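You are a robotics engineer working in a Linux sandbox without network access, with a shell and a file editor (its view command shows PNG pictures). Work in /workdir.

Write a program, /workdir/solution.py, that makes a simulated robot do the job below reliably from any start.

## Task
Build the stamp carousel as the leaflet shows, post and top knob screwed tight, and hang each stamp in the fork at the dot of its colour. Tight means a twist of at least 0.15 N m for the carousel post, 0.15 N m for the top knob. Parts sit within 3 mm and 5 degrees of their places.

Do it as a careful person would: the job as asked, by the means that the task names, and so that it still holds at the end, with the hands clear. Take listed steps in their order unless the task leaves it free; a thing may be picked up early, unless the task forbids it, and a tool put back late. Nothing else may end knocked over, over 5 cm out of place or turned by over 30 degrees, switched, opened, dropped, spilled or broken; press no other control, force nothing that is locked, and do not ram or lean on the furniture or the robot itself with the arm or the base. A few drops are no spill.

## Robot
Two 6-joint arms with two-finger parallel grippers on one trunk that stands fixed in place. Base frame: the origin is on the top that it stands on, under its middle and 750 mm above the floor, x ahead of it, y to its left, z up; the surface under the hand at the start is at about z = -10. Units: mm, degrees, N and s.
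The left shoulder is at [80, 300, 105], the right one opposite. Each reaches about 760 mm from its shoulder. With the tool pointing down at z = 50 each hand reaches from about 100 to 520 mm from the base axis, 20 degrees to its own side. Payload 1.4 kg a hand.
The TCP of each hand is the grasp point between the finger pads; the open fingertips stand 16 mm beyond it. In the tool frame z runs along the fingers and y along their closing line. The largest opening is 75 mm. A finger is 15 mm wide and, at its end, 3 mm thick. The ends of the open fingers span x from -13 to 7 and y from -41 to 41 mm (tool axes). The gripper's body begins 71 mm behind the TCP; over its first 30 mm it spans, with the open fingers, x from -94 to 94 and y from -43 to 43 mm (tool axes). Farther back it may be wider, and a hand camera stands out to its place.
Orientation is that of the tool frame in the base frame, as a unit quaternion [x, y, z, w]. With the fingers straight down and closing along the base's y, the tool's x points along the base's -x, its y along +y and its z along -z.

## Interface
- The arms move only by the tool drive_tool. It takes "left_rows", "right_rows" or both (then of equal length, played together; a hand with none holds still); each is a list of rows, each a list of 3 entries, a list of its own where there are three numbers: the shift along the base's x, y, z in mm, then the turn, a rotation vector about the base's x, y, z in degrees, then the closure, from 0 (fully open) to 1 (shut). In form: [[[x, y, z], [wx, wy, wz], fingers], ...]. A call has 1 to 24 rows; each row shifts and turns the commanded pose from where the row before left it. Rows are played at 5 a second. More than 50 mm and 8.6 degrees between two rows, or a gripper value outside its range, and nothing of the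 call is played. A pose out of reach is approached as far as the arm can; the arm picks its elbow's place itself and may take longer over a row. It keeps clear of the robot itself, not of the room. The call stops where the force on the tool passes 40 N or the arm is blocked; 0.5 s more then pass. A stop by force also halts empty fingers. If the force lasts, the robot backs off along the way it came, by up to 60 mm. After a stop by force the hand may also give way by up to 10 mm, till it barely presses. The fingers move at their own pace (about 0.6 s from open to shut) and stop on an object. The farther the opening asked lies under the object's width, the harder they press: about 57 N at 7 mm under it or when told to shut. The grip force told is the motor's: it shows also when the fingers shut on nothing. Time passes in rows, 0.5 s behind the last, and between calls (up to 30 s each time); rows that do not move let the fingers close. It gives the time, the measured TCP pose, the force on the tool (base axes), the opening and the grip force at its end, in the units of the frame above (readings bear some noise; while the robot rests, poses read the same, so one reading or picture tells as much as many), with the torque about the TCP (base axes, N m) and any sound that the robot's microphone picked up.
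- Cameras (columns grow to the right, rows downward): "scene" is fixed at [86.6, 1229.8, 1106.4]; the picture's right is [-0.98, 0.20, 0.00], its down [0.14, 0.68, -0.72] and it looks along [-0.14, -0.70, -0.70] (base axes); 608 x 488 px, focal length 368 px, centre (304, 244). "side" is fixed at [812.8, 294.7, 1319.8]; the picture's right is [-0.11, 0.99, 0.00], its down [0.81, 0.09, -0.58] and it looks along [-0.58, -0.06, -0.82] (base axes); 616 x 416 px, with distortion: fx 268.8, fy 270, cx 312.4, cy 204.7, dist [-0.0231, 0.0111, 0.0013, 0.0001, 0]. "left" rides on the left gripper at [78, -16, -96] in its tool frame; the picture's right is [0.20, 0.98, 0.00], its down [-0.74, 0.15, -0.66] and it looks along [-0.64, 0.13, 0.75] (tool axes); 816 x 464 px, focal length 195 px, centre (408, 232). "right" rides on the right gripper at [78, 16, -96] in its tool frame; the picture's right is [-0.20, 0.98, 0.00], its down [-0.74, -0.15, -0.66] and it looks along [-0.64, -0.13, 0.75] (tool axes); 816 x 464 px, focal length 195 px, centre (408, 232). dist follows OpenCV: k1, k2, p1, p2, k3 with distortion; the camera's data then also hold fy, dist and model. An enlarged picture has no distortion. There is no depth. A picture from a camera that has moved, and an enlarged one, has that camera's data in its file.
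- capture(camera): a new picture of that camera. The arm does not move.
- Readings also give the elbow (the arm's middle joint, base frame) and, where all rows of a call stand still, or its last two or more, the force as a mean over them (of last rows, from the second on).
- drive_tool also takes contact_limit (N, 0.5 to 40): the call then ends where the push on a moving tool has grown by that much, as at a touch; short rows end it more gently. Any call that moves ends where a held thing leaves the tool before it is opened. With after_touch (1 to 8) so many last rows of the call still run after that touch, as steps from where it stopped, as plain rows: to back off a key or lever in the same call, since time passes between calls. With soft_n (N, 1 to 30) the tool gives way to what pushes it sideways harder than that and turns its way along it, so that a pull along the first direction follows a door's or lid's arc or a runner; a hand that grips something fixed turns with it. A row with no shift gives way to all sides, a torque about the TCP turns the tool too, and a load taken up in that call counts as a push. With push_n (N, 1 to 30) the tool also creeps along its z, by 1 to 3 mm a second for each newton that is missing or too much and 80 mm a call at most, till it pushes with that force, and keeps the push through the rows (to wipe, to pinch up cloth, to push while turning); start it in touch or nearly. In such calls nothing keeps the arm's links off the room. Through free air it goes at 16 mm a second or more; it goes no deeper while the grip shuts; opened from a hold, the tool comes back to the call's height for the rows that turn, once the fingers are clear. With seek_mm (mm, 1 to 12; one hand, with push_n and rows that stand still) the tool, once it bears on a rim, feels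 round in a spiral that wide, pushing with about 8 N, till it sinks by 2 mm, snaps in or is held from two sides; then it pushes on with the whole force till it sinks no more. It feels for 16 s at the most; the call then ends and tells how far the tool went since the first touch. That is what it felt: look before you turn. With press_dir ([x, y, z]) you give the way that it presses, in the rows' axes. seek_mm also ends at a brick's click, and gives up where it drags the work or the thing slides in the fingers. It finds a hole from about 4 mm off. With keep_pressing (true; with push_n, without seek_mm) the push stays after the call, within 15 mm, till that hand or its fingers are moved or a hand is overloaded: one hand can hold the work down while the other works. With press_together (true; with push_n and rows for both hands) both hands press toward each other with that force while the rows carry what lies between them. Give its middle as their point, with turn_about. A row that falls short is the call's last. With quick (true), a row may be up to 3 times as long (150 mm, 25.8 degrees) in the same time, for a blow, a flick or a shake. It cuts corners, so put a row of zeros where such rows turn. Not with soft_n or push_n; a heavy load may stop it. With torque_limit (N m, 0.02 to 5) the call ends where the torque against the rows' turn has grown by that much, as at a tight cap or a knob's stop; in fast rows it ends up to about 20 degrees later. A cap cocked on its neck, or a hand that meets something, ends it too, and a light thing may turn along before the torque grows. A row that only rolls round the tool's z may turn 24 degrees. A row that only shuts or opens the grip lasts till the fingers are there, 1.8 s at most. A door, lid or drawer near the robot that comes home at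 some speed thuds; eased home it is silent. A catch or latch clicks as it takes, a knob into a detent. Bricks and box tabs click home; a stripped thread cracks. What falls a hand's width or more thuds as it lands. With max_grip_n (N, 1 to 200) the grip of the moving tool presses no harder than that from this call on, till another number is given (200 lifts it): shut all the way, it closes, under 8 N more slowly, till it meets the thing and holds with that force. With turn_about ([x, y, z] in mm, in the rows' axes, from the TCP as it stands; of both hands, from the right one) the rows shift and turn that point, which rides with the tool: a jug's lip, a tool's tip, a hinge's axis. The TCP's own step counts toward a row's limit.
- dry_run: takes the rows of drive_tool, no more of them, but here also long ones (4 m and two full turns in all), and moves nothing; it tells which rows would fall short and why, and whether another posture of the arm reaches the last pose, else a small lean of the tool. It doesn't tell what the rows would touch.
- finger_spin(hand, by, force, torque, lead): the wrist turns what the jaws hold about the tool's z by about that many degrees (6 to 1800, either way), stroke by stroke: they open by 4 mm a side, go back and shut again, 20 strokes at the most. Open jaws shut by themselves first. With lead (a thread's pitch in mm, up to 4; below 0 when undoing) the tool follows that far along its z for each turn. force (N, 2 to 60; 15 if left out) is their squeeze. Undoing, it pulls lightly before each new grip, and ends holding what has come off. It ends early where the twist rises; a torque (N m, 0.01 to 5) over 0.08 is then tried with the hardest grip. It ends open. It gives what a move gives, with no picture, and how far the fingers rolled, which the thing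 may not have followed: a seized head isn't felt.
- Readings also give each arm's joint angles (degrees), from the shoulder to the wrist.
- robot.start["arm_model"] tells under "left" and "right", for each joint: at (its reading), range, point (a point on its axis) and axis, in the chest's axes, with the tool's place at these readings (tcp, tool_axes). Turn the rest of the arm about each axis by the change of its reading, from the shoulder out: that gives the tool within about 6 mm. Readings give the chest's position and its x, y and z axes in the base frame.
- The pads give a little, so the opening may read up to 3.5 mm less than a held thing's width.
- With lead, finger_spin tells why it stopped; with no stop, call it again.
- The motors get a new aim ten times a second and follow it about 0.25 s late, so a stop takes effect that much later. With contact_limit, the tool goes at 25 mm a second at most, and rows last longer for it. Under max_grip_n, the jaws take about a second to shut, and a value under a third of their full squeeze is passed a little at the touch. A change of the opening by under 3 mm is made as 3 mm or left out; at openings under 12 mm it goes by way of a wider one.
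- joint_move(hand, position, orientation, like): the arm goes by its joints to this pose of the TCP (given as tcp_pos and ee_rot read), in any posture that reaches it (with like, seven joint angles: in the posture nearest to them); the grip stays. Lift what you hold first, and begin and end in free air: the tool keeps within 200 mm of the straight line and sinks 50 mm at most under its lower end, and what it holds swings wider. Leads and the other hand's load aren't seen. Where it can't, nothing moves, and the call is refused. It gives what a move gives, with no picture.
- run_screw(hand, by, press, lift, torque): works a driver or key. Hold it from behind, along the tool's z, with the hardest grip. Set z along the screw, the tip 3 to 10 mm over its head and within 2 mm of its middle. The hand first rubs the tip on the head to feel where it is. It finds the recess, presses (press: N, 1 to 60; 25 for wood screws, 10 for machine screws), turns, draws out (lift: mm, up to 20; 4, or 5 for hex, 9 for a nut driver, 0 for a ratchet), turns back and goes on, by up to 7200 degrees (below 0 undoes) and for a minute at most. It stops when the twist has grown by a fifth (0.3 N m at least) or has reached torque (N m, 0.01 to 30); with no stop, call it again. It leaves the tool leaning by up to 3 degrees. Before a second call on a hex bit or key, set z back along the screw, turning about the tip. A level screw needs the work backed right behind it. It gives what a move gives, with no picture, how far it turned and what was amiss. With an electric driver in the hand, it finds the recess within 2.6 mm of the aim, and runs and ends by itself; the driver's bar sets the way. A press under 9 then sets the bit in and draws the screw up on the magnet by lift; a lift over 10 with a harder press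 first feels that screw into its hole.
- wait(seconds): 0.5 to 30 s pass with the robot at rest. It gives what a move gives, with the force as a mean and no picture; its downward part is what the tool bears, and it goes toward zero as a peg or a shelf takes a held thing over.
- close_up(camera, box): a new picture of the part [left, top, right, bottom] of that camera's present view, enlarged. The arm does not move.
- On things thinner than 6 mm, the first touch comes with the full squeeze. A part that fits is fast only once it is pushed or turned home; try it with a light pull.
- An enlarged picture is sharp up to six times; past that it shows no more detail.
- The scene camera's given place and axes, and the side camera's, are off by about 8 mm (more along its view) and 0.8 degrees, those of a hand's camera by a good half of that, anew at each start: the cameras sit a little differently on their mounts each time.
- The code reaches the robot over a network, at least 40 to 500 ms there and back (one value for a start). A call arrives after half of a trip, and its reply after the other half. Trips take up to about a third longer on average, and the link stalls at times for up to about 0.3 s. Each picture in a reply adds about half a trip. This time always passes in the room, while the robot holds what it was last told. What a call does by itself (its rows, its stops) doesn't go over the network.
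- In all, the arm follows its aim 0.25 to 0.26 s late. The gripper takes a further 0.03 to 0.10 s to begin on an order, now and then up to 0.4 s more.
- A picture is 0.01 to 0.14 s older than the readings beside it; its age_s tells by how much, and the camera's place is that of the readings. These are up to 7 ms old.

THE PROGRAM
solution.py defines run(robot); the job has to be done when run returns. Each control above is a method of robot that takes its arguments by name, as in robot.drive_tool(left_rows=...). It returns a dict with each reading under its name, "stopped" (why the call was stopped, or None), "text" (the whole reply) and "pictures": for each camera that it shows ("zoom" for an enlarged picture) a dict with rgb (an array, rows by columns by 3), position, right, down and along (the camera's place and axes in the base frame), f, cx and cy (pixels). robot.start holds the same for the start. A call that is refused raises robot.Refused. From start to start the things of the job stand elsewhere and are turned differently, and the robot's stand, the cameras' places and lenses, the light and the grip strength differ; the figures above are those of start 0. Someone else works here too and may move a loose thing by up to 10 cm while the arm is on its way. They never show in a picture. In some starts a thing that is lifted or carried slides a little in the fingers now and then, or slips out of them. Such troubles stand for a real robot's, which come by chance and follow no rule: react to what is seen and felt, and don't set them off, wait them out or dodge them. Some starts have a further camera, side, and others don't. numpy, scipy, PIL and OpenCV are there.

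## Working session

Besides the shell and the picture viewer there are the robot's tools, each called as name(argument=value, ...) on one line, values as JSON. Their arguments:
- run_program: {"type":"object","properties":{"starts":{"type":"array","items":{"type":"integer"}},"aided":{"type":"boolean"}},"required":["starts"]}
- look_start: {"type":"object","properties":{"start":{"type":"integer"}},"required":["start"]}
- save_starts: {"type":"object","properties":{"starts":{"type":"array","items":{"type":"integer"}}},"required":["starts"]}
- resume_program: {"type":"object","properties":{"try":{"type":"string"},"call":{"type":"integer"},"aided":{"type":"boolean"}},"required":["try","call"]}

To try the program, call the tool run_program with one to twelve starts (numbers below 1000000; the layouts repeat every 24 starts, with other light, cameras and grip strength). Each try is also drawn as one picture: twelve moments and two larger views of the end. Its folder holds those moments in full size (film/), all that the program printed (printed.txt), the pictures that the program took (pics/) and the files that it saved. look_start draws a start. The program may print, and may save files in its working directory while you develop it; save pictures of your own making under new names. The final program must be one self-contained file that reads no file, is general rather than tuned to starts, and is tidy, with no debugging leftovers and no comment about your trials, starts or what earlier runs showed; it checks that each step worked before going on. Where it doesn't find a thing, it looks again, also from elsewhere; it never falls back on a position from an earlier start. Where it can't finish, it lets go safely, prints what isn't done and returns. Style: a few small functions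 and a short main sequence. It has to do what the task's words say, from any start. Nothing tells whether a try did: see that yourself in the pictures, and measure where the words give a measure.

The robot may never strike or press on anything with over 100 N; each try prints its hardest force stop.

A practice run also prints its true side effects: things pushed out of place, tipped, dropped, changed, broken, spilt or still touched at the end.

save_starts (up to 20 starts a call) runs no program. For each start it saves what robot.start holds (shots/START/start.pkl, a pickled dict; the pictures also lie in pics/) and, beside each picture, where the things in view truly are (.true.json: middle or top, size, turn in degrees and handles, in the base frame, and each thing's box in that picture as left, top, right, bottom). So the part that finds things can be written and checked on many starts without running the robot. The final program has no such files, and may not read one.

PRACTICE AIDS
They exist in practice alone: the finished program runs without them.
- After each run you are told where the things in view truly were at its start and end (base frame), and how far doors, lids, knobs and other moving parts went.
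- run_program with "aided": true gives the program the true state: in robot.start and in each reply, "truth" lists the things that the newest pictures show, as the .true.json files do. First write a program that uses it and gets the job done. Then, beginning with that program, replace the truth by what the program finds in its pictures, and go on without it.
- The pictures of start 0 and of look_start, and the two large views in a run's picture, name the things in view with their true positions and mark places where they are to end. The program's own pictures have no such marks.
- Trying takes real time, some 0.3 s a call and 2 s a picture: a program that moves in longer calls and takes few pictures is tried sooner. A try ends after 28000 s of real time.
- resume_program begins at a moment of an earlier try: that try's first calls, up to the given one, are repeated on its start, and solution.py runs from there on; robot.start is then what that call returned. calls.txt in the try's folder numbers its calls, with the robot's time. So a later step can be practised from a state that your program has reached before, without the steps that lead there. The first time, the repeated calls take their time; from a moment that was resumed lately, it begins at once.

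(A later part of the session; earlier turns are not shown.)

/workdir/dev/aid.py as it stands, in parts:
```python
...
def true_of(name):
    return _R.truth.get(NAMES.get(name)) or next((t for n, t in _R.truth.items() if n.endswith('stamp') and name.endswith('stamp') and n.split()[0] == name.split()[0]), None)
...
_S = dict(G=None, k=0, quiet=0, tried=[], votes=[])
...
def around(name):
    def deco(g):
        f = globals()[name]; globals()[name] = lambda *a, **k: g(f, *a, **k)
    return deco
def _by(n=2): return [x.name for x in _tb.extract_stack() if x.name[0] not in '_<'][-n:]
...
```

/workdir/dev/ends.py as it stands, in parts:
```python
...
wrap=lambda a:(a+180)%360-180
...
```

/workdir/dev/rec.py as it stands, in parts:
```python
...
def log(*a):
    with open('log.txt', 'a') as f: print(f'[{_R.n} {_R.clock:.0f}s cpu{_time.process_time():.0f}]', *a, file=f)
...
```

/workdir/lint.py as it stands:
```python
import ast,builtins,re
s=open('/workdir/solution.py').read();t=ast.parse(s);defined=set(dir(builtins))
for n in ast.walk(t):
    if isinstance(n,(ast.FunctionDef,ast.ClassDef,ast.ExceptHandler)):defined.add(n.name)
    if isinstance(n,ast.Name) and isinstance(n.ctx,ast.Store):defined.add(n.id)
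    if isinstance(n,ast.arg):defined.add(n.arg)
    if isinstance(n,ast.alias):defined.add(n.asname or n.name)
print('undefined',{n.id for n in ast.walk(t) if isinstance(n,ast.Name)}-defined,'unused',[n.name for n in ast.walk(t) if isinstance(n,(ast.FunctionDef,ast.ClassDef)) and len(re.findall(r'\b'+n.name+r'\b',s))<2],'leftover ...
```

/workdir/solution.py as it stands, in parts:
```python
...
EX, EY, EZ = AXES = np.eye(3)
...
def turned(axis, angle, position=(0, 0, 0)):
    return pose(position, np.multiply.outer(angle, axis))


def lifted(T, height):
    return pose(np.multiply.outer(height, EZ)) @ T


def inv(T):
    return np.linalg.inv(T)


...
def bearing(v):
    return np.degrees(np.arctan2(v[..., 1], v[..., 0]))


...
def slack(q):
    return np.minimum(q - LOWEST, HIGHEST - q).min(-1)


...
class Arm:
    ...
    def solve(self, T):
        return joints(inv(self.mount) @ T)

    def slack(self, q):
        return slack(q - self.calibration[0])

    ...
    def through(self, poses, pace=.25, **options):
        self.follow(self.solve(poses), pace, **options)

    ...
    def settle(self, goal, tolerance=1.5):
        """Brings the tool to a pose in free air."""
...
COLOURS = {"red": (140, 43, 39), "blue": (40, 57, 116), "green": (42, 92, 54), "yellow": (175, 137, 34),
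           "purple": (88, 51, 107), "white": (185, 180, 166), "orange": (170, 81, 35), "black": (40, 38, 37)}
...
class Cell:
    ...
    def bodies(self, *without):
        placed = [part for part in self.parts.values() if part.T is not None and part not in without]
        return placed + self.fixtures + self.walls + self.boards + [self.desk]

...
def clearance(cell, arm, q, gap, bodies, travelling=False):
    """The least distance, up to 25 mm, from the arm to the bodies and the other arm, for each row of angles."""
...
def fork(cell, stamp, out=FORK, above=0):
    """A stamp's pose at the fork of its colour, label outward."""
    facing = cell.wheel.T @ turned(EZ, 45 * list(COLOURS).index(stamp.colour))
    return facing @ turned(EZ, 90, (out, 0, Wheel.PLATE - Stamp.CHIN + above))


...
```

```bash
cd /workdir; cat src/25_parts.py src/55_find.py src/20_arm.py
```

```text
# ---------------------------------------------------------------- shapes

# The dots, anticlockwise round the wheel, as they look where its grey is 130.
COLOURS = {"red": (140, 43, 39), "blue": (40, 57, 116), "green": (42, 92, 54), "yellow": (175, 137, 34),
           "purple": (88, 51, 107), "white": (185, 180, 166), "orange": (170, 81, 35), "black": (40, 38, 37)}
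BOARD = 8
PROPPED = pose(turn=20 * heading(np.arange(42, 139, 24)))


class Body:
    """A solid with a pose T. Subclasses give its bounds, edges and distance."""
    T = rgb = None

    def hides(self, points, eye):
        start = apply(inv(self.T), points)
        ray = apply(inv(self.T), eye) - start + 1e-9
        walls = (self.bounds[:, None] - start) / ray
        near, far = walls.min(0).max(1).clip(0), walls.max(0).min(1).clip(max=1)
        crossing = far > near
        depths = np.linspace(near[crossing], far[crossing], 40)
        crossing[crossing] = self.holds(start[crossing] + depths[..., None] * ray[crossing]).any(0)
        return crossing

    def holds(self, points):
        return self.distance(points) < -.15

    def room(self, places):
        return self.distance(apply(inv(self.T), places))

    def leeway(self, distance, radii):
        """What the distances to balls of the hand count for in a grasp."""
        return distance


class Box(Body):
    def __init__(self, low, high, T=None):
        self.bounds, self.T = np.array([low, high], float), T

    def distance(self, points):
        beyond = np.maximum(self.bounds[0] - points, points - self.bounds[1])
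        return norm(beyond.clip(0)) + beyond.max(-1).clip(max=0)

    def edges(self, eye, step):
        corners = grid(*self.bounds.T)
        return [segments(corners[[i, i | bit]], step) for i in range(8) for bit in (1, 2, 4) if not i & bit]


class Board(Box):
    """A flat top, which the fingertips, but not the bulk of the hand, may come nearer to than to other things."""

    def __init__(self, width, length, T=None):
        super().__init__((-width / 2, -length / 2, -900), (width / 2, length / 2, 0), T)

    def edges(self, eye, step):
        return [segments(grid(*self.bounds.T)[[1, 3, 7, 5, 1]], step)]

    def beside(self, places):
        """How far places lie outside its outline; below zero within it."""
        return self.room(places - 400 * EZ)

    def leeway(self, distance, radii):
        return np.maximum(4 * distance - 2 * (radii - 1.4).clip(max=12), distance)


class Leaflet(Box):
    """A card on a light stand, which a finger may brush. Its z points out of the print."""

    def __init__(self, T):
        super().__init__((-210, 0, -400), (210, 297, 0), T)

    edges = Board.edges

    def leeway(self, distance, radii):
        return distance + 6


class Balls(Body):
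    def __init__(self, centres, radii):
        self.centres, self.radii, self.T = centres, radii, np.eye(4)
        self.bounds = np.array([centres.min(0) - radii.max(), centres.max(0) + radii.max()])

    def distance(self, points):
        return np.min([norm(points - centre) - r for centre, r in zip(self.centres, self.radii)], 0)


class Group(Body):
    """Parts that move as one with the first of them."""

    def __init__(self, parts):
        self.first, self.bounds = parts[0], parts[0].bounds
        self.places = {part: inv(self.T) @ part.T for part in parts}

    @property
    def T(self):
        return self.first.T

    @T.setter
    def T(self, T):
        for part, place in self.places.items():
            part.T = T @ place

    def hides(self, points, eye):
        return np.any([part.hides(points, eye) for part in self.places], 0)

    def edges(self, eye, step):
        return [(apply(place, points), along @ place[:3, :3].T) for part, place in self.places.items()
                for points, along in part.edges(apply(inv(place), eye), step)]


class Part(Body):
    """A turned part: a profile of (radius, height), where it is pinched, and the tilts it may rest at."""

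    def __init__(self, name, profile, bore=0, pinch=0, newtons=.2, rgb=None, rests=()):
        self.name, self.profile, self.bore, self.pinch = name, np.array(profile, float), bore, pinch
        self.rgb, self.rests = rgb, turned(EX, [0, *rests])
        self.radius, self.height = self.profile.max(0)
        self.width = 2 * np.interp(pinch, *self.profile.T[::-1])
        self.bounds = np.array([[-self.radius, -self.radius, 0], [self.radius, self.radius, self.height]])
        steps = zip(self.profile, self.profile[1:])
        self.bands = [(a, b) for a, b in steps if b[1] - a[1] > max(3, abs(b[0] - a[0]))]
        self.newtons, self.in_hand, self.lost_at, self.mounted, self.done = newtons, None, None, False, False

    @property
    def middle(self):
        return apply(self.T, self.height / 2 * EZ)

    def lose(self):
        if self.T is not None:
            self.T, self.lost_at, self.mounted, self.done = None, self.middle * (1, 1, 0), False, False

    @cached_property
    def outline(self):
        return np.unique(joined(Part.edges(self, 99 * EX, 20) + self.edges(99 * EX, 20))[0], axis=0)

    @cached_property
    def core(self):
        """Points that show the part's colour from any side."""
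        heights = np.linspace(self.profile[0, 1], self.height, 12)[1:-1]
        radii = .7 * np.interp(heights, *self.profile.T[::-1])
        return np.vstack([z * EZ + r * heading(np.arange(0, 360, 600 / r)) for z, r in zip(heights, radii)])

    def distance(self, points):
        out, up = norm(points[..., :2]), points[..., 2]
        beyond = [(out - max(a[0], b[0]), np.maximum(a[1] - up, up - b[1])) for a, b in self.bands]
        return np.min([np.hypot(r.clip(0), z.clip(0)) + np.maximum(r, z).clip(max=0) for r, z in beyond], 0)

    def holds(self, points):
        out, up = norm(points[..., :2]), points[..., 2]
        wall = np.minimum(*(np.interp(up + d, *self.profile.T[::-1], 0, 0) for d in (-.15, .15)))
        return (out < wall - .15) & (out >= 1.04 * self.bore)

    def edges(self, eye, step):
        rims = [p for p in self.profile if p[0]] + [(self.bore, z) for z in (0, self.height) if self.bore]
        found = [circle(z * EZ, r, step) for r, z in rims]
        for (r0, z0), (r1, z1) in self.bands:
            facing = (r0 + (r1 - r0) * (eye[2] - z0) / (z1 - z0)) / (norm(eye[:2]) + 1e-9)
            if r1 and abs(facing) < 1:
                for side in heading(bearing(eye) + np.degrees(np.arccos(facing)) * np.array([-1, 1])):
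                    found.append(segments([r0 * side + z0 * EZ, r1 * side + z1 * EZ], step))
        return found


class Stamp(Part):
    CHIN, block = 45.5, Box((-20, -10, 3), (20, 10, 17.2))

    def __init__(self, colour):
        handle = [(7.35, 17.2), (4.5, 22), (4.5, self.CHIN), (11.5, self.CHIN), (11.5, 57.6), (0, 60)]
        super().__init__(colour + " stamp", handle, pinch=56, rgb=COLOURS[colour], rests=(78, 88, 97))
        self.colour, self.radius = colour, 23
        self.rests = np.vstack([self.rests, turned(EY, [84, 93, 102, 111]), PROPPED])
        self.bounds[:, 0], self.head = (-20, 20), Part(self.name, handle[3:], rgb=self.rgb)

    def distance(self, points):
        return np.minimum(super().distance(points), self.block.distance(points))

    def holds(self, points):
        return super().holds(points) | self.block.holds(points)

    def edges(self, eye, step):
        return super().edges(eye, step) + self.block.edges(eye, step)


class Wheel(Part):
    """Fork k points along 45 k degrees; COLOURS lists the dots in that order."""
    PLATE, DOT_RING, SLOT_END, SLOT_HALF = 4, 43, 62.8, 5.28

    def __init__(self):
        super().__init__("wheel", [(89.3, 0), (89.3, 4), (13.95, 4), (13.95, 18.85)], bore=4.2, pinch=13, newtons=2.3)

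    def holds(self, points):
        across = heading((bearing(points) + 22.5) % 45 - 22.5) * norm(points[..., :2])[..., None]
        return super().holds(points) & ((across[..., 0] < self.SLOT_END) | (abs(across[..., 1]) > self.SLOT_HALF))

    def edges(self, eye, step):
        found = [circle(self.height * EZ, r, step) for r in (self.bore, self.width / 2)]
        rim = self.radius * heading(np.linspace(6, 39, 5))
        slot = np.array([(self.SLOT_END, self.SLOT_HALF, 0), (82.5, self.SLOT_HALF, 0)])
        points, along = joined([circle(self.DOT_RING * EX, 7.9, step), segments(rim - self.PLATE * EZ, step),
                                segments(np.vstack([slot[::-1] * (1, -1, 1), slot, rim]), step)])
        return found + [(apply(T, points + self.PLATE * EZ), apply(T, along)) for T in turned(EZ, 45 * np.arange(8))]


def make_parts():
    post = [(13.1, 0), (13.1, 14), (8, 17), (8, 52), (4, 52), (4, 91.9), (2.9, 91.9), (2.9, 100.5), (2, 101.3)]
    knob = [(8.9, 0), (8.9, 12), (15.3, 12), (15, 22.2), (0, 25)]
    parts = [Part("foot", [(60, .3), (60, 12), (3, 16), (3, 26.9), (2.1, 27.8)]),
             Part("post", post, pinch=38, newtons=1.3, rgb=(92, 90, 85), rests=(91, 97)),
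             Part("collar", [(12, 0), (12, 11)], bore=4.3, pinch=7.5, rgb=(95, 74, 27), rests=(32, 90)),
             Wheel(),
             Part("spacer", [(11, 0), (11, 9.4)], bore=4.3, pinch=7, rgb=(180, 174, 163), rests=(32, 90)),
             Part("knob", knob, pinch=17, rgb=(45, 44, 44), rests=(25, 62, 90, 170)),
             *map(Stamp, COLOURS)]
    return {part.name: part for part in parts}


# ---------------------------------------------------------------- finding the small parts

WOOD = 143, 116, 80
CERTAIN = 1.15
UPTURNED = .2  # odds for an upturned knob, which looks much like an upright one


def votes(colours, rgb):
    """The share of the views that show a colour, for each place."""
    shown = ~colours.mask[..., 0]
    return sum(likeness(seen, rgb) * sure for seen, sure in zip(colours.data, shown)) / (shown.sum(0) + 1)


def patches(cell, part, places, own, plain):
    """The places of a grid where a part's colour makes a small patch, best on plain ground; the clearest first."""
    ring = abs(norm(grid(*2 * [np.arange(-5, 6)])) - 5).reshape(11, 11, 1) < .6
    own_round, plain_round = (ndimage.convolve(share, ring / ring.sum()) for share in (own, plain))
    strength = (ndimage.gaussian_filter(own, (1, 1, 0)) - own_round) * (plain_round + .25)
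    places, strength = places[strength > .06], strength[strength > .06]
    strength *= np.all([body.room(places) > 2 for body in cell.bodies()], 0)
    strength *= (cell.desk.beside(places) < -10) & (norm((places - cell.foot.middle)[:, :2]) > 18)
    if part.lost_at is not None:
        strength *= np.exp(-norm(places - part.lost_at) / 200)
    while strength.any():
        place = places[strength.argmax()]
        strength[norm(places - place) < 30] = 0
        if list(resting_poses(cell, part, place)):
            yield place


def resting_poses(cell, part, place):
    """For each way that a part may rest with its colour at a place, the poses that it may be swung to."""
    column = np.linspace(place * (1, 1, 0), place, 50)
    ground = column[np.any([body.room(column) <= 0 for body in cell.bodies()], 0)][-1]
    level = ground[2] <= BOARD + 2 and min(abs(board.beside(place)) for board in cell.boards) > 2.2 * part.radius
    for rest in part.rests:
        rest = laid(part, rest, np.eye(4))
        core, propped = apply(rest, part.core), 0 < lean(rest) < 45
        if core[:, 2].min() - 16 < place[2] - ground[2] < core[:, 2].max() + 20 and not (propped and level):
            span = 360 if lean(rest) else 180 if isinstance(part, Stamp) else 1
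            swings = np.arange(0, span, min(12, 600 / part.height))
            yield turned(EZ, swings, ground) @ pose(-core.mean(0) * (1, 1, 0)) @ rest


def likeliest(part, views, poses):
    """The few of the poses that look best in the views, each shifted to where it does."""
    found = [(search(part, views, [T], 12 + part.height / 4, 3, disagree=2), part.T) for T in poses]
    return [T for _, T in sorted(found, key=itemgetter(0))[-3:]]


def try_pose(part, views, guess, others):
    """Fits a part in each view by itself, from a guess. Gives a score, up to about 2, and the poses.

    Where poses look alike, standing goes before lying, and lying before leaning."""
    scores, poses, tilt = [], [], 4 if lean(guess) > 1 else .7
    for view in views:
        share = track(part, view, [([guess], 11)], (3, 3, 3, tilt, tilt, 8), others)
        scores.append(share + search(part, [view], [part.T], 0, 1, others) - tilt / 40)
        poses.append(part.T)
    return np.mean(scores) - .1 * (1 < lean(guess) < 45), poses[np.argmax(scores)], poses


def label_vote(view, stamp, T):
    """Above zero where a view puts the label on the -y side of a stamp at T, below zero on the other.

    A side that shows neither lettered paper nor plain wood is hidden by something, and tells nothing."""
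    stamp.T = T
    facing = unit(apply(inv(T), view.eye) - 10 * EZ)[1]
    strip = apply(T, grid(np.arange(-13, 13, .5), [10.2 * np.sign(facing)], (8, 10, 12)))
    colours = sample(view.image, view.project(strip[view.shows(strip, [stamp])]))
    if len(colours) < 60:
        return 0
    shade = np.log(colours.mean(1) + 12)
    steps = abs(shade[6:] - shade[:-6])
    paper = np.percentile(steps, 70) > .08 and np.mean(abs(warmth(colours) - .06) < .14) > .5
    wood = np.percentile(steps, 90) < .07 and np.mean(abs(warmth(colours) - .28) < .11) > .8 and abs(facing) > .25
    return facing * (wood - 2 * paper)


def examine(cell, part, place):
    """Looks at a place from several sides. Gives how well the part fits what rests there, and in which pose."""
    ghost, views, others = copy.copy(part), [], cell.loose() + cell.stack(Wheel, Stamp)
    ways, best = list(resting_poses(cell, part, place)), (0, None)
    for arm in islice(viewpoints(cell, place), 6 if isinstance(part, Stamp) else 4):
        views = views[-1:] + [View(arm, place, 50 + 1.3 * part.height)]
        if len(views) < 2:
            continue
        guesses = [T for poses in ways for T in likeliest(ghost, views, poses)]
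        fits = [try_pose(ghost, views, T, others) for T in guesses]
        score, T, poses = max(fits, key=lambda found: found[0] + UPTURNED * (lean(found[1]) > 150))
        side = sum(map(label_vote, views, 2 * [ghost], poses)) if isinstance(part, Stamp) else 1
        search(ghost, views, [T @ turned(EZ, 180 * (side < 0))], 10, 2, others, np.arange(-8, 9, 2))
        best = max(best, (score if abs(side) > .2 else min(score, CERTAIN), ghost.T), key=itemgetter(0))
        if not .75 < best[0] <= CERTAIN:
            break
    return best


def find_parts(cell, views):
    """Looks for the small parts whose places are not known; the tall ones first, whose ends look like others."""
    spans = [np.arange(low, high, 5) for low, high in cell.desk.bounds.T[:2].clip(-650, 650)]
    places = apply(cell.desk.T, grid(*spans, (12, 20, 56, 90))).reshape(*map(len, spans), -1, 3)
    places = places if cell.wheel.mounted else places[:, :, :-1]
    colours = colours_at(views, places, cell.stack(Wheel))
    plain = votes(colours, WOOD)
    plain[..., 3:] = .5
    for part in sorted(cell.missing(), key=lambda part: -part.height):
        best = (.95 if np.ptp(part.rgb) > 40 else 1.04), None
        for place in islice(patches(cell, part, places, votes(colours, part.rgb), plain), 6):
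            best = max(best, examine(cell, part, place), key=itemgetter(0))
            if best[0] > CERTAIN:
                break
        part.T = best[1]


def survey(cell):
    """Calibrates the arms that are needed, and finds everything on the desk."""
    views = look_round(cell, cell.arms[0])
    cell.foot.mounted = True
    find_desk(cell, views)
    find_furnishings(cell, views)
    if min(board.T[1, 3] for board in cell.boards) < -150:
        views += look_round(cell, cell.arms[1])
    with suppress(Trouble):
        find_parts(cell, views)
        search_desk(cell)


def search_desk(cell):
    """Looks for missing parts round where they were lost, the carousel and the boards, and from the lookouts."""
    if cell.missing():
        places = [part.lost_at for part in cell.missing() if part.lost_at is not None]
        places += [body.T[:3, 3] for body in [cell.foot] + cell.boards]
        views = [View(arm) for place in places for arm in islice(viewpoints(cell, place), 3)]
        views += [view for arm in cell.arms if arm.ready for view in tour(cell, arm, LOOKOUTS[::2])]
        fit_boards(cell, views, (40, 40))
        find_parts(cell, views)


# ---------------------------------------------------------------- arms

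# An arm's calibration, by rows: joint offsets, sag per N m, play, mount twist, camera twist.
USUAL = np.array([[0, 0, 0, -1, 0, 0], [0, .04, .06, .22, .85, 0], [.15, 0, 0, .1, .15, .3],
                  [0, 0, 5, 0, -.8, 0], [0, 0, 0, 0, 0, 0]])
SPREAD = np.array([[.7, .7, .7, 2.5, 2.5, 2.5], [0, .04, .08, .3, .5, 0], [.07, .03, .03, .07, .1, .2],
                   [3, 3, 6, .5, .5, .1], [4, 4, 4, .5, .5, .5]])
CAMERAS = {"left": pose((77.9, -16.6, -96.8), (-34.32, -27.94, 74.72)),
           "right": pose((78.7, 17.3, -96.9), (-29.5, -36.24, 96.83))}
STIFFNESS = np.radians([80, 80, 80, 10, 10, 10])
ROCKING = np.outer(np.r_[np.repeat(1.9 * (-.9) ** np.arange(11), 2), 0, 0], (-1, -1, 1, -1, 1, -1))
WIDE_OPEN = 75


class Arm:
    """Moves an arm by its true joint angles, q, making up for its errors and its friction."""

    def __init__(self, robot, name, commands):
        self.robot, self.name = robot, name
        self.commands = commands  # the commanded poses of both arms, since a stop of either resets both
        self.nominal_mount = pose((60, 300 if name == "left" else -300, 105))
        self.calibration, self.play, self.load = USUAL.copy(), np.zeros(6), None
        self.bias, self.balance = np.zeros(6), np.ones(3)
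        self.motors = self.aim = self.reading(robot.start)
        self.gap = self.opening = robot.start[name + "_finger_gap"]
        self.ready, self.twist = False, 0
        self.berth, self.haven, self.shunned = self.q, self.tool, []

    @property
    def mount(self):
        return nudged(self.nominal_mount, self.calibration[3])

    @property
    def camera(self):
        return nudged(CAMERAS[self.name], self.calibration[4])

    @property
    def q(self):
        return self.motors + self.error(self.motors, self.play)

    @property
    def tool(self):
        return self.tool_at(self.motors, self.play)

    def error(self, motors, play):
        offset, sag, backlash = self.calibration[:3]
        return offset + sag * weight(motors) - backlash * play

    def tool_at(self, motors, play):
        return self.mount @ links(motors + self.error(motors, play))[-1]

    def solve(self, T):
        return joints(inv(self.mount) @ T)

    def slack(self, q):
        return slack(q - self.calibration[0])

    def aversion(self, q):
        """About how many setbacks there were with the arm near these angles."""
        return sum(np.exp(-(norm(q - angles) / 35) ** 2) for angles in self.shunned)

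    def lead(self, q, sense, press=0):
        """How far each motor's aim must lead for the joint to move up (sense 1) or down (-1), pressing down (N)."""
        frames, carried = links(q), self.load.newtons if self.load else 0
        load = torques(frames, frames[-1][..., :3, 3], (press - carried) * EZ)
        band = [.4, .31, .34, .6, .7, .75] + abs(weight(q) + load) * [0, .115, .125, .65, .72, 0]
        return sense * band + self.bias - (.03 * weight(q) + load) / STIFFNESS

    def reading(self, reply):
        turn = Rotation.from_quat(reply[self.name + "_ee_rot"]).as_rotvec(degrees=True)
        return joints(inv(self.nominal_mount) @ pose(reply[self.name + "_tcp_pos"], turn))

    def take(self, reply):
        motors = self.reading(reply)
        self.play = np.clip(self.play + 4 * np.sign(self.aim - motors) * abs(motors - self.motors), -1, 1)
        self.motors, self.gap = motors, reply[self.name + "_finger_gap"]
        self.twist = reply[self.name + "_wrist_torque"][2]
        if self.load:
            self.load.T = self.tool @ self.load.in_hand

    def present_aim(self):
        """The motors' aim. Where the commanded pose is not known, it is first set to where the arm is."""
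        if self.name not in self.commands:
            self.aim = np.clip(self.motors, LOWEST - 1, HIGHEST + 1)
            T = self.commands[self.name] = self.nominal_mount @ links(self.aim)[-1]
            like = self.robot.wait(seconds=.5)[self.name + "_joint angles"]
            with suppress(self.robot.Refused):
                self.take(self.robot.joint_move(hand=self.name, position=T[:3, 3].tolist(), like=like,
                                                orientation=Rotation.from_matrix(T[:3, :3]).as_quat().tolist()))
        return self.aim

    def row(self, aim):
        """The row that leads to an aim, rounded as the robot rounds it so that no error adds up."""
        command = self.commands[self.name]
        step = twist_between(command, self.nominal_mount @ links(aim)[-1])
        shift, turn = step[:3].round(1), step[3:].round(2)
        self.aim, self.commands[self.name] = aim, nudged(command, np.r_[shift, turn])
        return [shift.tolist(), turn.tolist(), float(np.clip(1 - self.opening / WIDE_OPEN, 0, 1))]

    def drive(self, aims, **options):
        """Plays motor aims, one to a row."""
        self.present_aim()
        for first in range(0, len(aims), 24):
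            rows = [self.row(aim) for aim in aims[first:first + 24]]
            try:
                reply = self.robot.drive_tool(**{self.name + "_rows": rows}, **options)
                self.take(reply)
                if reply["stopped"] or "out of reach" in reply["text"]:
                    raise Trouble(reply["stopped"] or "out of reach")
            except (Trouble, self.robot.Refused):
                self.commands.clear()
                raise

    def paced(self, aims, pace):
        """Evenly spaced aims along a chain of them, then a short rest."""
        aims = resampled(np.vstack([self.present_aim(), aims]), 8 * len(aims))
        T = links(aims)[-1]
        steps = twist_between(T[:-1], T[1:])
        way = np.r_[0, np.cumsum(np.maximum(norm(steps[:, :3]) / 45, norm(steps[:, 3:]) / 8) + 1e-6)]
        return np.vstack([resampled(aims, int(way[-1] / pace) + 1, way)[1:]] + 4 * [aims[-1]])

    def aims(self, q, sense, press=0):
        if self.slack(q).min() < -6:
            raise Trouble("out of reach")
        return np.clip(q - self.error(q, sense) + self.lead(q, sense, press), LOWEST - 1.8, HIGHEST + 1.8)

    def follow(self, path, pace=1., press=0, **options):
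        sense = np.zeros((len(path) + 1, 6))
        for i, step in enumerate(np.diff(np.vstack([self.q, path]), axis=0)):
            sense[i + 1] = np.clip(sense[i] + step / .15, -1, 1)
        self.drive(self.paced(self.aims(path, sense[1:], press), pace), **options)

    def through(self, poses, pace=.25, **options):
        self.follow(self.solve(poses), pace, **options)

    def line(self, goal, pace=.25):
        self.through(nudged(self.tool, np.outer(np.linspace(0, 1, 13)[1:], twist_between(self.tool, goal))), pace)

    def rock(self, goal):
        """Eases the tool onto a nearby pose with small fading swings, which cancel the friction."""
        self.drive(self.aims(self.solve(goal), ROCKING), quick=True)
        self.play = np.zeros(6)

    def settle(self, goal, tolerance=1.5):
        """Brings the tool to a pose in free air."""
        if norm(twist_between(self.tool, goal)) > 6:
            self.line(goal)
        misses = []
        while not misses or misses[-1] > tolerance + (len(misses) / 5) ** 2:
            if len(misses) > 2 and min(misses[-3:]) > 8:
                raise Trouble("the hand is blocked")
            self.rock(goal)
            self.bias += (self.aim - self.motors - self.lead(self.q, 0)).clip(-1, 1) / (2.2 + len(misses))
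            misses.append(norm(twist_between(self.tool, goal)))

    def grip(self, opening, force=200):
        self.opening = opening
        self.drive(3 * [self.present_aim()], max_grip_n=force)

    def pinches(self, part):
        return -4 < self.gap - part.width < 2


def resampled(path, steps, way=None):
    way = np.arange(len(path)) if way is None else way
    return np.stack([np.interp(np.linspace(0, way[-1], steps + 1), way, column) for column in path.T], -1)
```

```bash
cd /workdir; cat >> dev/aid.py <<'EOF'
def true_turn(stamp):
    s, w = true_of(stamp.name), true_of('wheel')
    return round(float(wrap(s['yaw'] - w['yaw'] - 45 * list(COLOURS).index(stamp.colour))), 1)
@around('label_lines')
def _f(f, *a):
    r = f(*a); _S.setdefault('lines', []).append(r); return r
@around('hangs_square')
def _f(f, cell, stamp):
    _S['lines'], _S['votes'], n0, t0 = [], [], _R.n, _R.clock; r = f(cell, stamp)
    L = np.reshape(_S['lines'], (-1, 241))
    log('SQUARE', stamp.name, r, f"turn {bearing((inv(fork(cell, stamp)) @ stamp.T)[:3, 0]):.1f} true {true_turn(stamp)}", [(float(l.argmax() / 2 - 60), round(float(l.max()), 2)) for l in L], _S['votes'], f'calls {_R.n - n0} {_R.clock - t0:.0f}s', _by(1)); return r
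EOF
cat > dev/twist.py <<'EOF'
_W = dict(seen=set(), rng=None, blind=False, flips=0)
def _rng(cell):
    if _W['rng'] is None: _W['rng'] = np.random.default_rng(int(abs(cell.foot.T).sum() * 1000))
    return _W['rng']
@around('hang')
def _f(f, cell, stamp):
    rng, first = _rng(cell), stamp.name not in _W['seen']; _W['seen'].add(stamp.name); u = rng.random()
    _W['turn'] = float(rng.choice([-1, 1]) * rng.choice([5, 7, 10, 15, 20, 30, 45])) if first and u < .4 else 0
    if first and u > .88 and not _W['flips']:
        _W['blind'], _W['flips'] = True, 1; stamp.T = stamp.T @ turned(EZ, 180); log('FLIP', stamp.name)
    try: return f(cell, stamp)
    finally: _W['blind'], _W['turn'] = False, 0
@around('label_vote')
def _f(f, *a): return 0 if _W['blind'] else f(*a)
@around('release')
def _f(f, arm, part):
    if isinstance(part, Stamp) and part.mounted and _W.get('turn'):
        for a in (_W['turn'], -_W['turn'], _W['turn'] / 2, -_W['turn'] / 2):
            way = lifted(part.T @ turned(EZ, np.linspace(0, a, 13)[1:]), 1.5) @ inv(part.T) @ arm.tool; q = arm.solve(way)
            if arm.slack(q).min() > 2 and clearance(_S['cell'], arm, q, part.width + 12, _S['cell'].bodies(part)).min() > .5:
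                log('TWIST', part.name, a); T = part.T; arm.through(way); arm.settle(lifted(way[-1], -1.5)); part.T = T; break
    return f(arm, part)
EOF
cat dev/ends.py; ./mk.sh src/*.py; python3 lint.py; awk 'length>120' solution.py; ./mk.sh src/*.py dev/rec.py dev/aid.py dev/twist.py dev/full.py; cat lg2.sh v.sh
```

```text
import sys,re,numpy as np
wrap=lambda a:(a+180)%360-180
for l in open(sys.argv[1]):
    s=l.split()[0];P={k:np.array(v.split(),float) for k,v in re.findall(r'([a-z]+)([-\d ]+)',l)}
    f,w=P['foot'],P['wheel'];S=P['stamps'].reshape(8,4);a=np.radians(w[3]-90+45*np.arange(8))
    seat=np.c_[w[0]+68*np.cos(a),w[1]+68*np.sin(a),np.full(8,f[2]+57)]
    H=dict(post=52.7,collar=59.5,wheel=74.5,spacer=88.7,knob=107)
    print(s,f"stamps: worst {np.linalg.norm(S[:,:3]-seat,axis=1).max():.1f} mm, {abs(wrap(S[:,3]-w[3]-45*np.arange(8))).max():.0f} deg;",
      f"stack: worst {max(np.linalg.norm(P[k][:3]-f[:3]-(0,0,h)) for k,h in H.items() if k in P):.1f} mm;", 'not in view:',[k for k in H if k not in P])
undefined set() unused ['run'] leftovers []
#!/bin/bash
# lg2.sh RUN a b [width]
awk -F'[][ ]' -v a=$2 -v b=$3 '$2>=a && $2<=b' /workdir/runs/$1/log.txt | grep -v ' #[0-9]* examine\|seat \|find_parts\|TEXT' | grep -v "${5:-NOTHING}" | sed -E "s/^\[([0-9]+) [^]]*\]/\1/; s/([0-9])\.([] ])/\1\2/g; s/ +/ /g; s/\[ /[/g; s/ \]/]/g; s/', '/,/g" | cut -c1-${4:-170}
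#!/bin/bash
# v.sh cols width RUN k k k [RUN k k ...]
c=$1; w=$2; shift 2; f=()
for a in "$@"; do if [[ $a == *start* ]]; then r=$a; else f+=(/workdir/runs/$r/fits/$(printf %03d $a)[ab]_*); fi; done
python3 /workdir/mont.py /tmp/m.png $c $w "${f[@]}"
```

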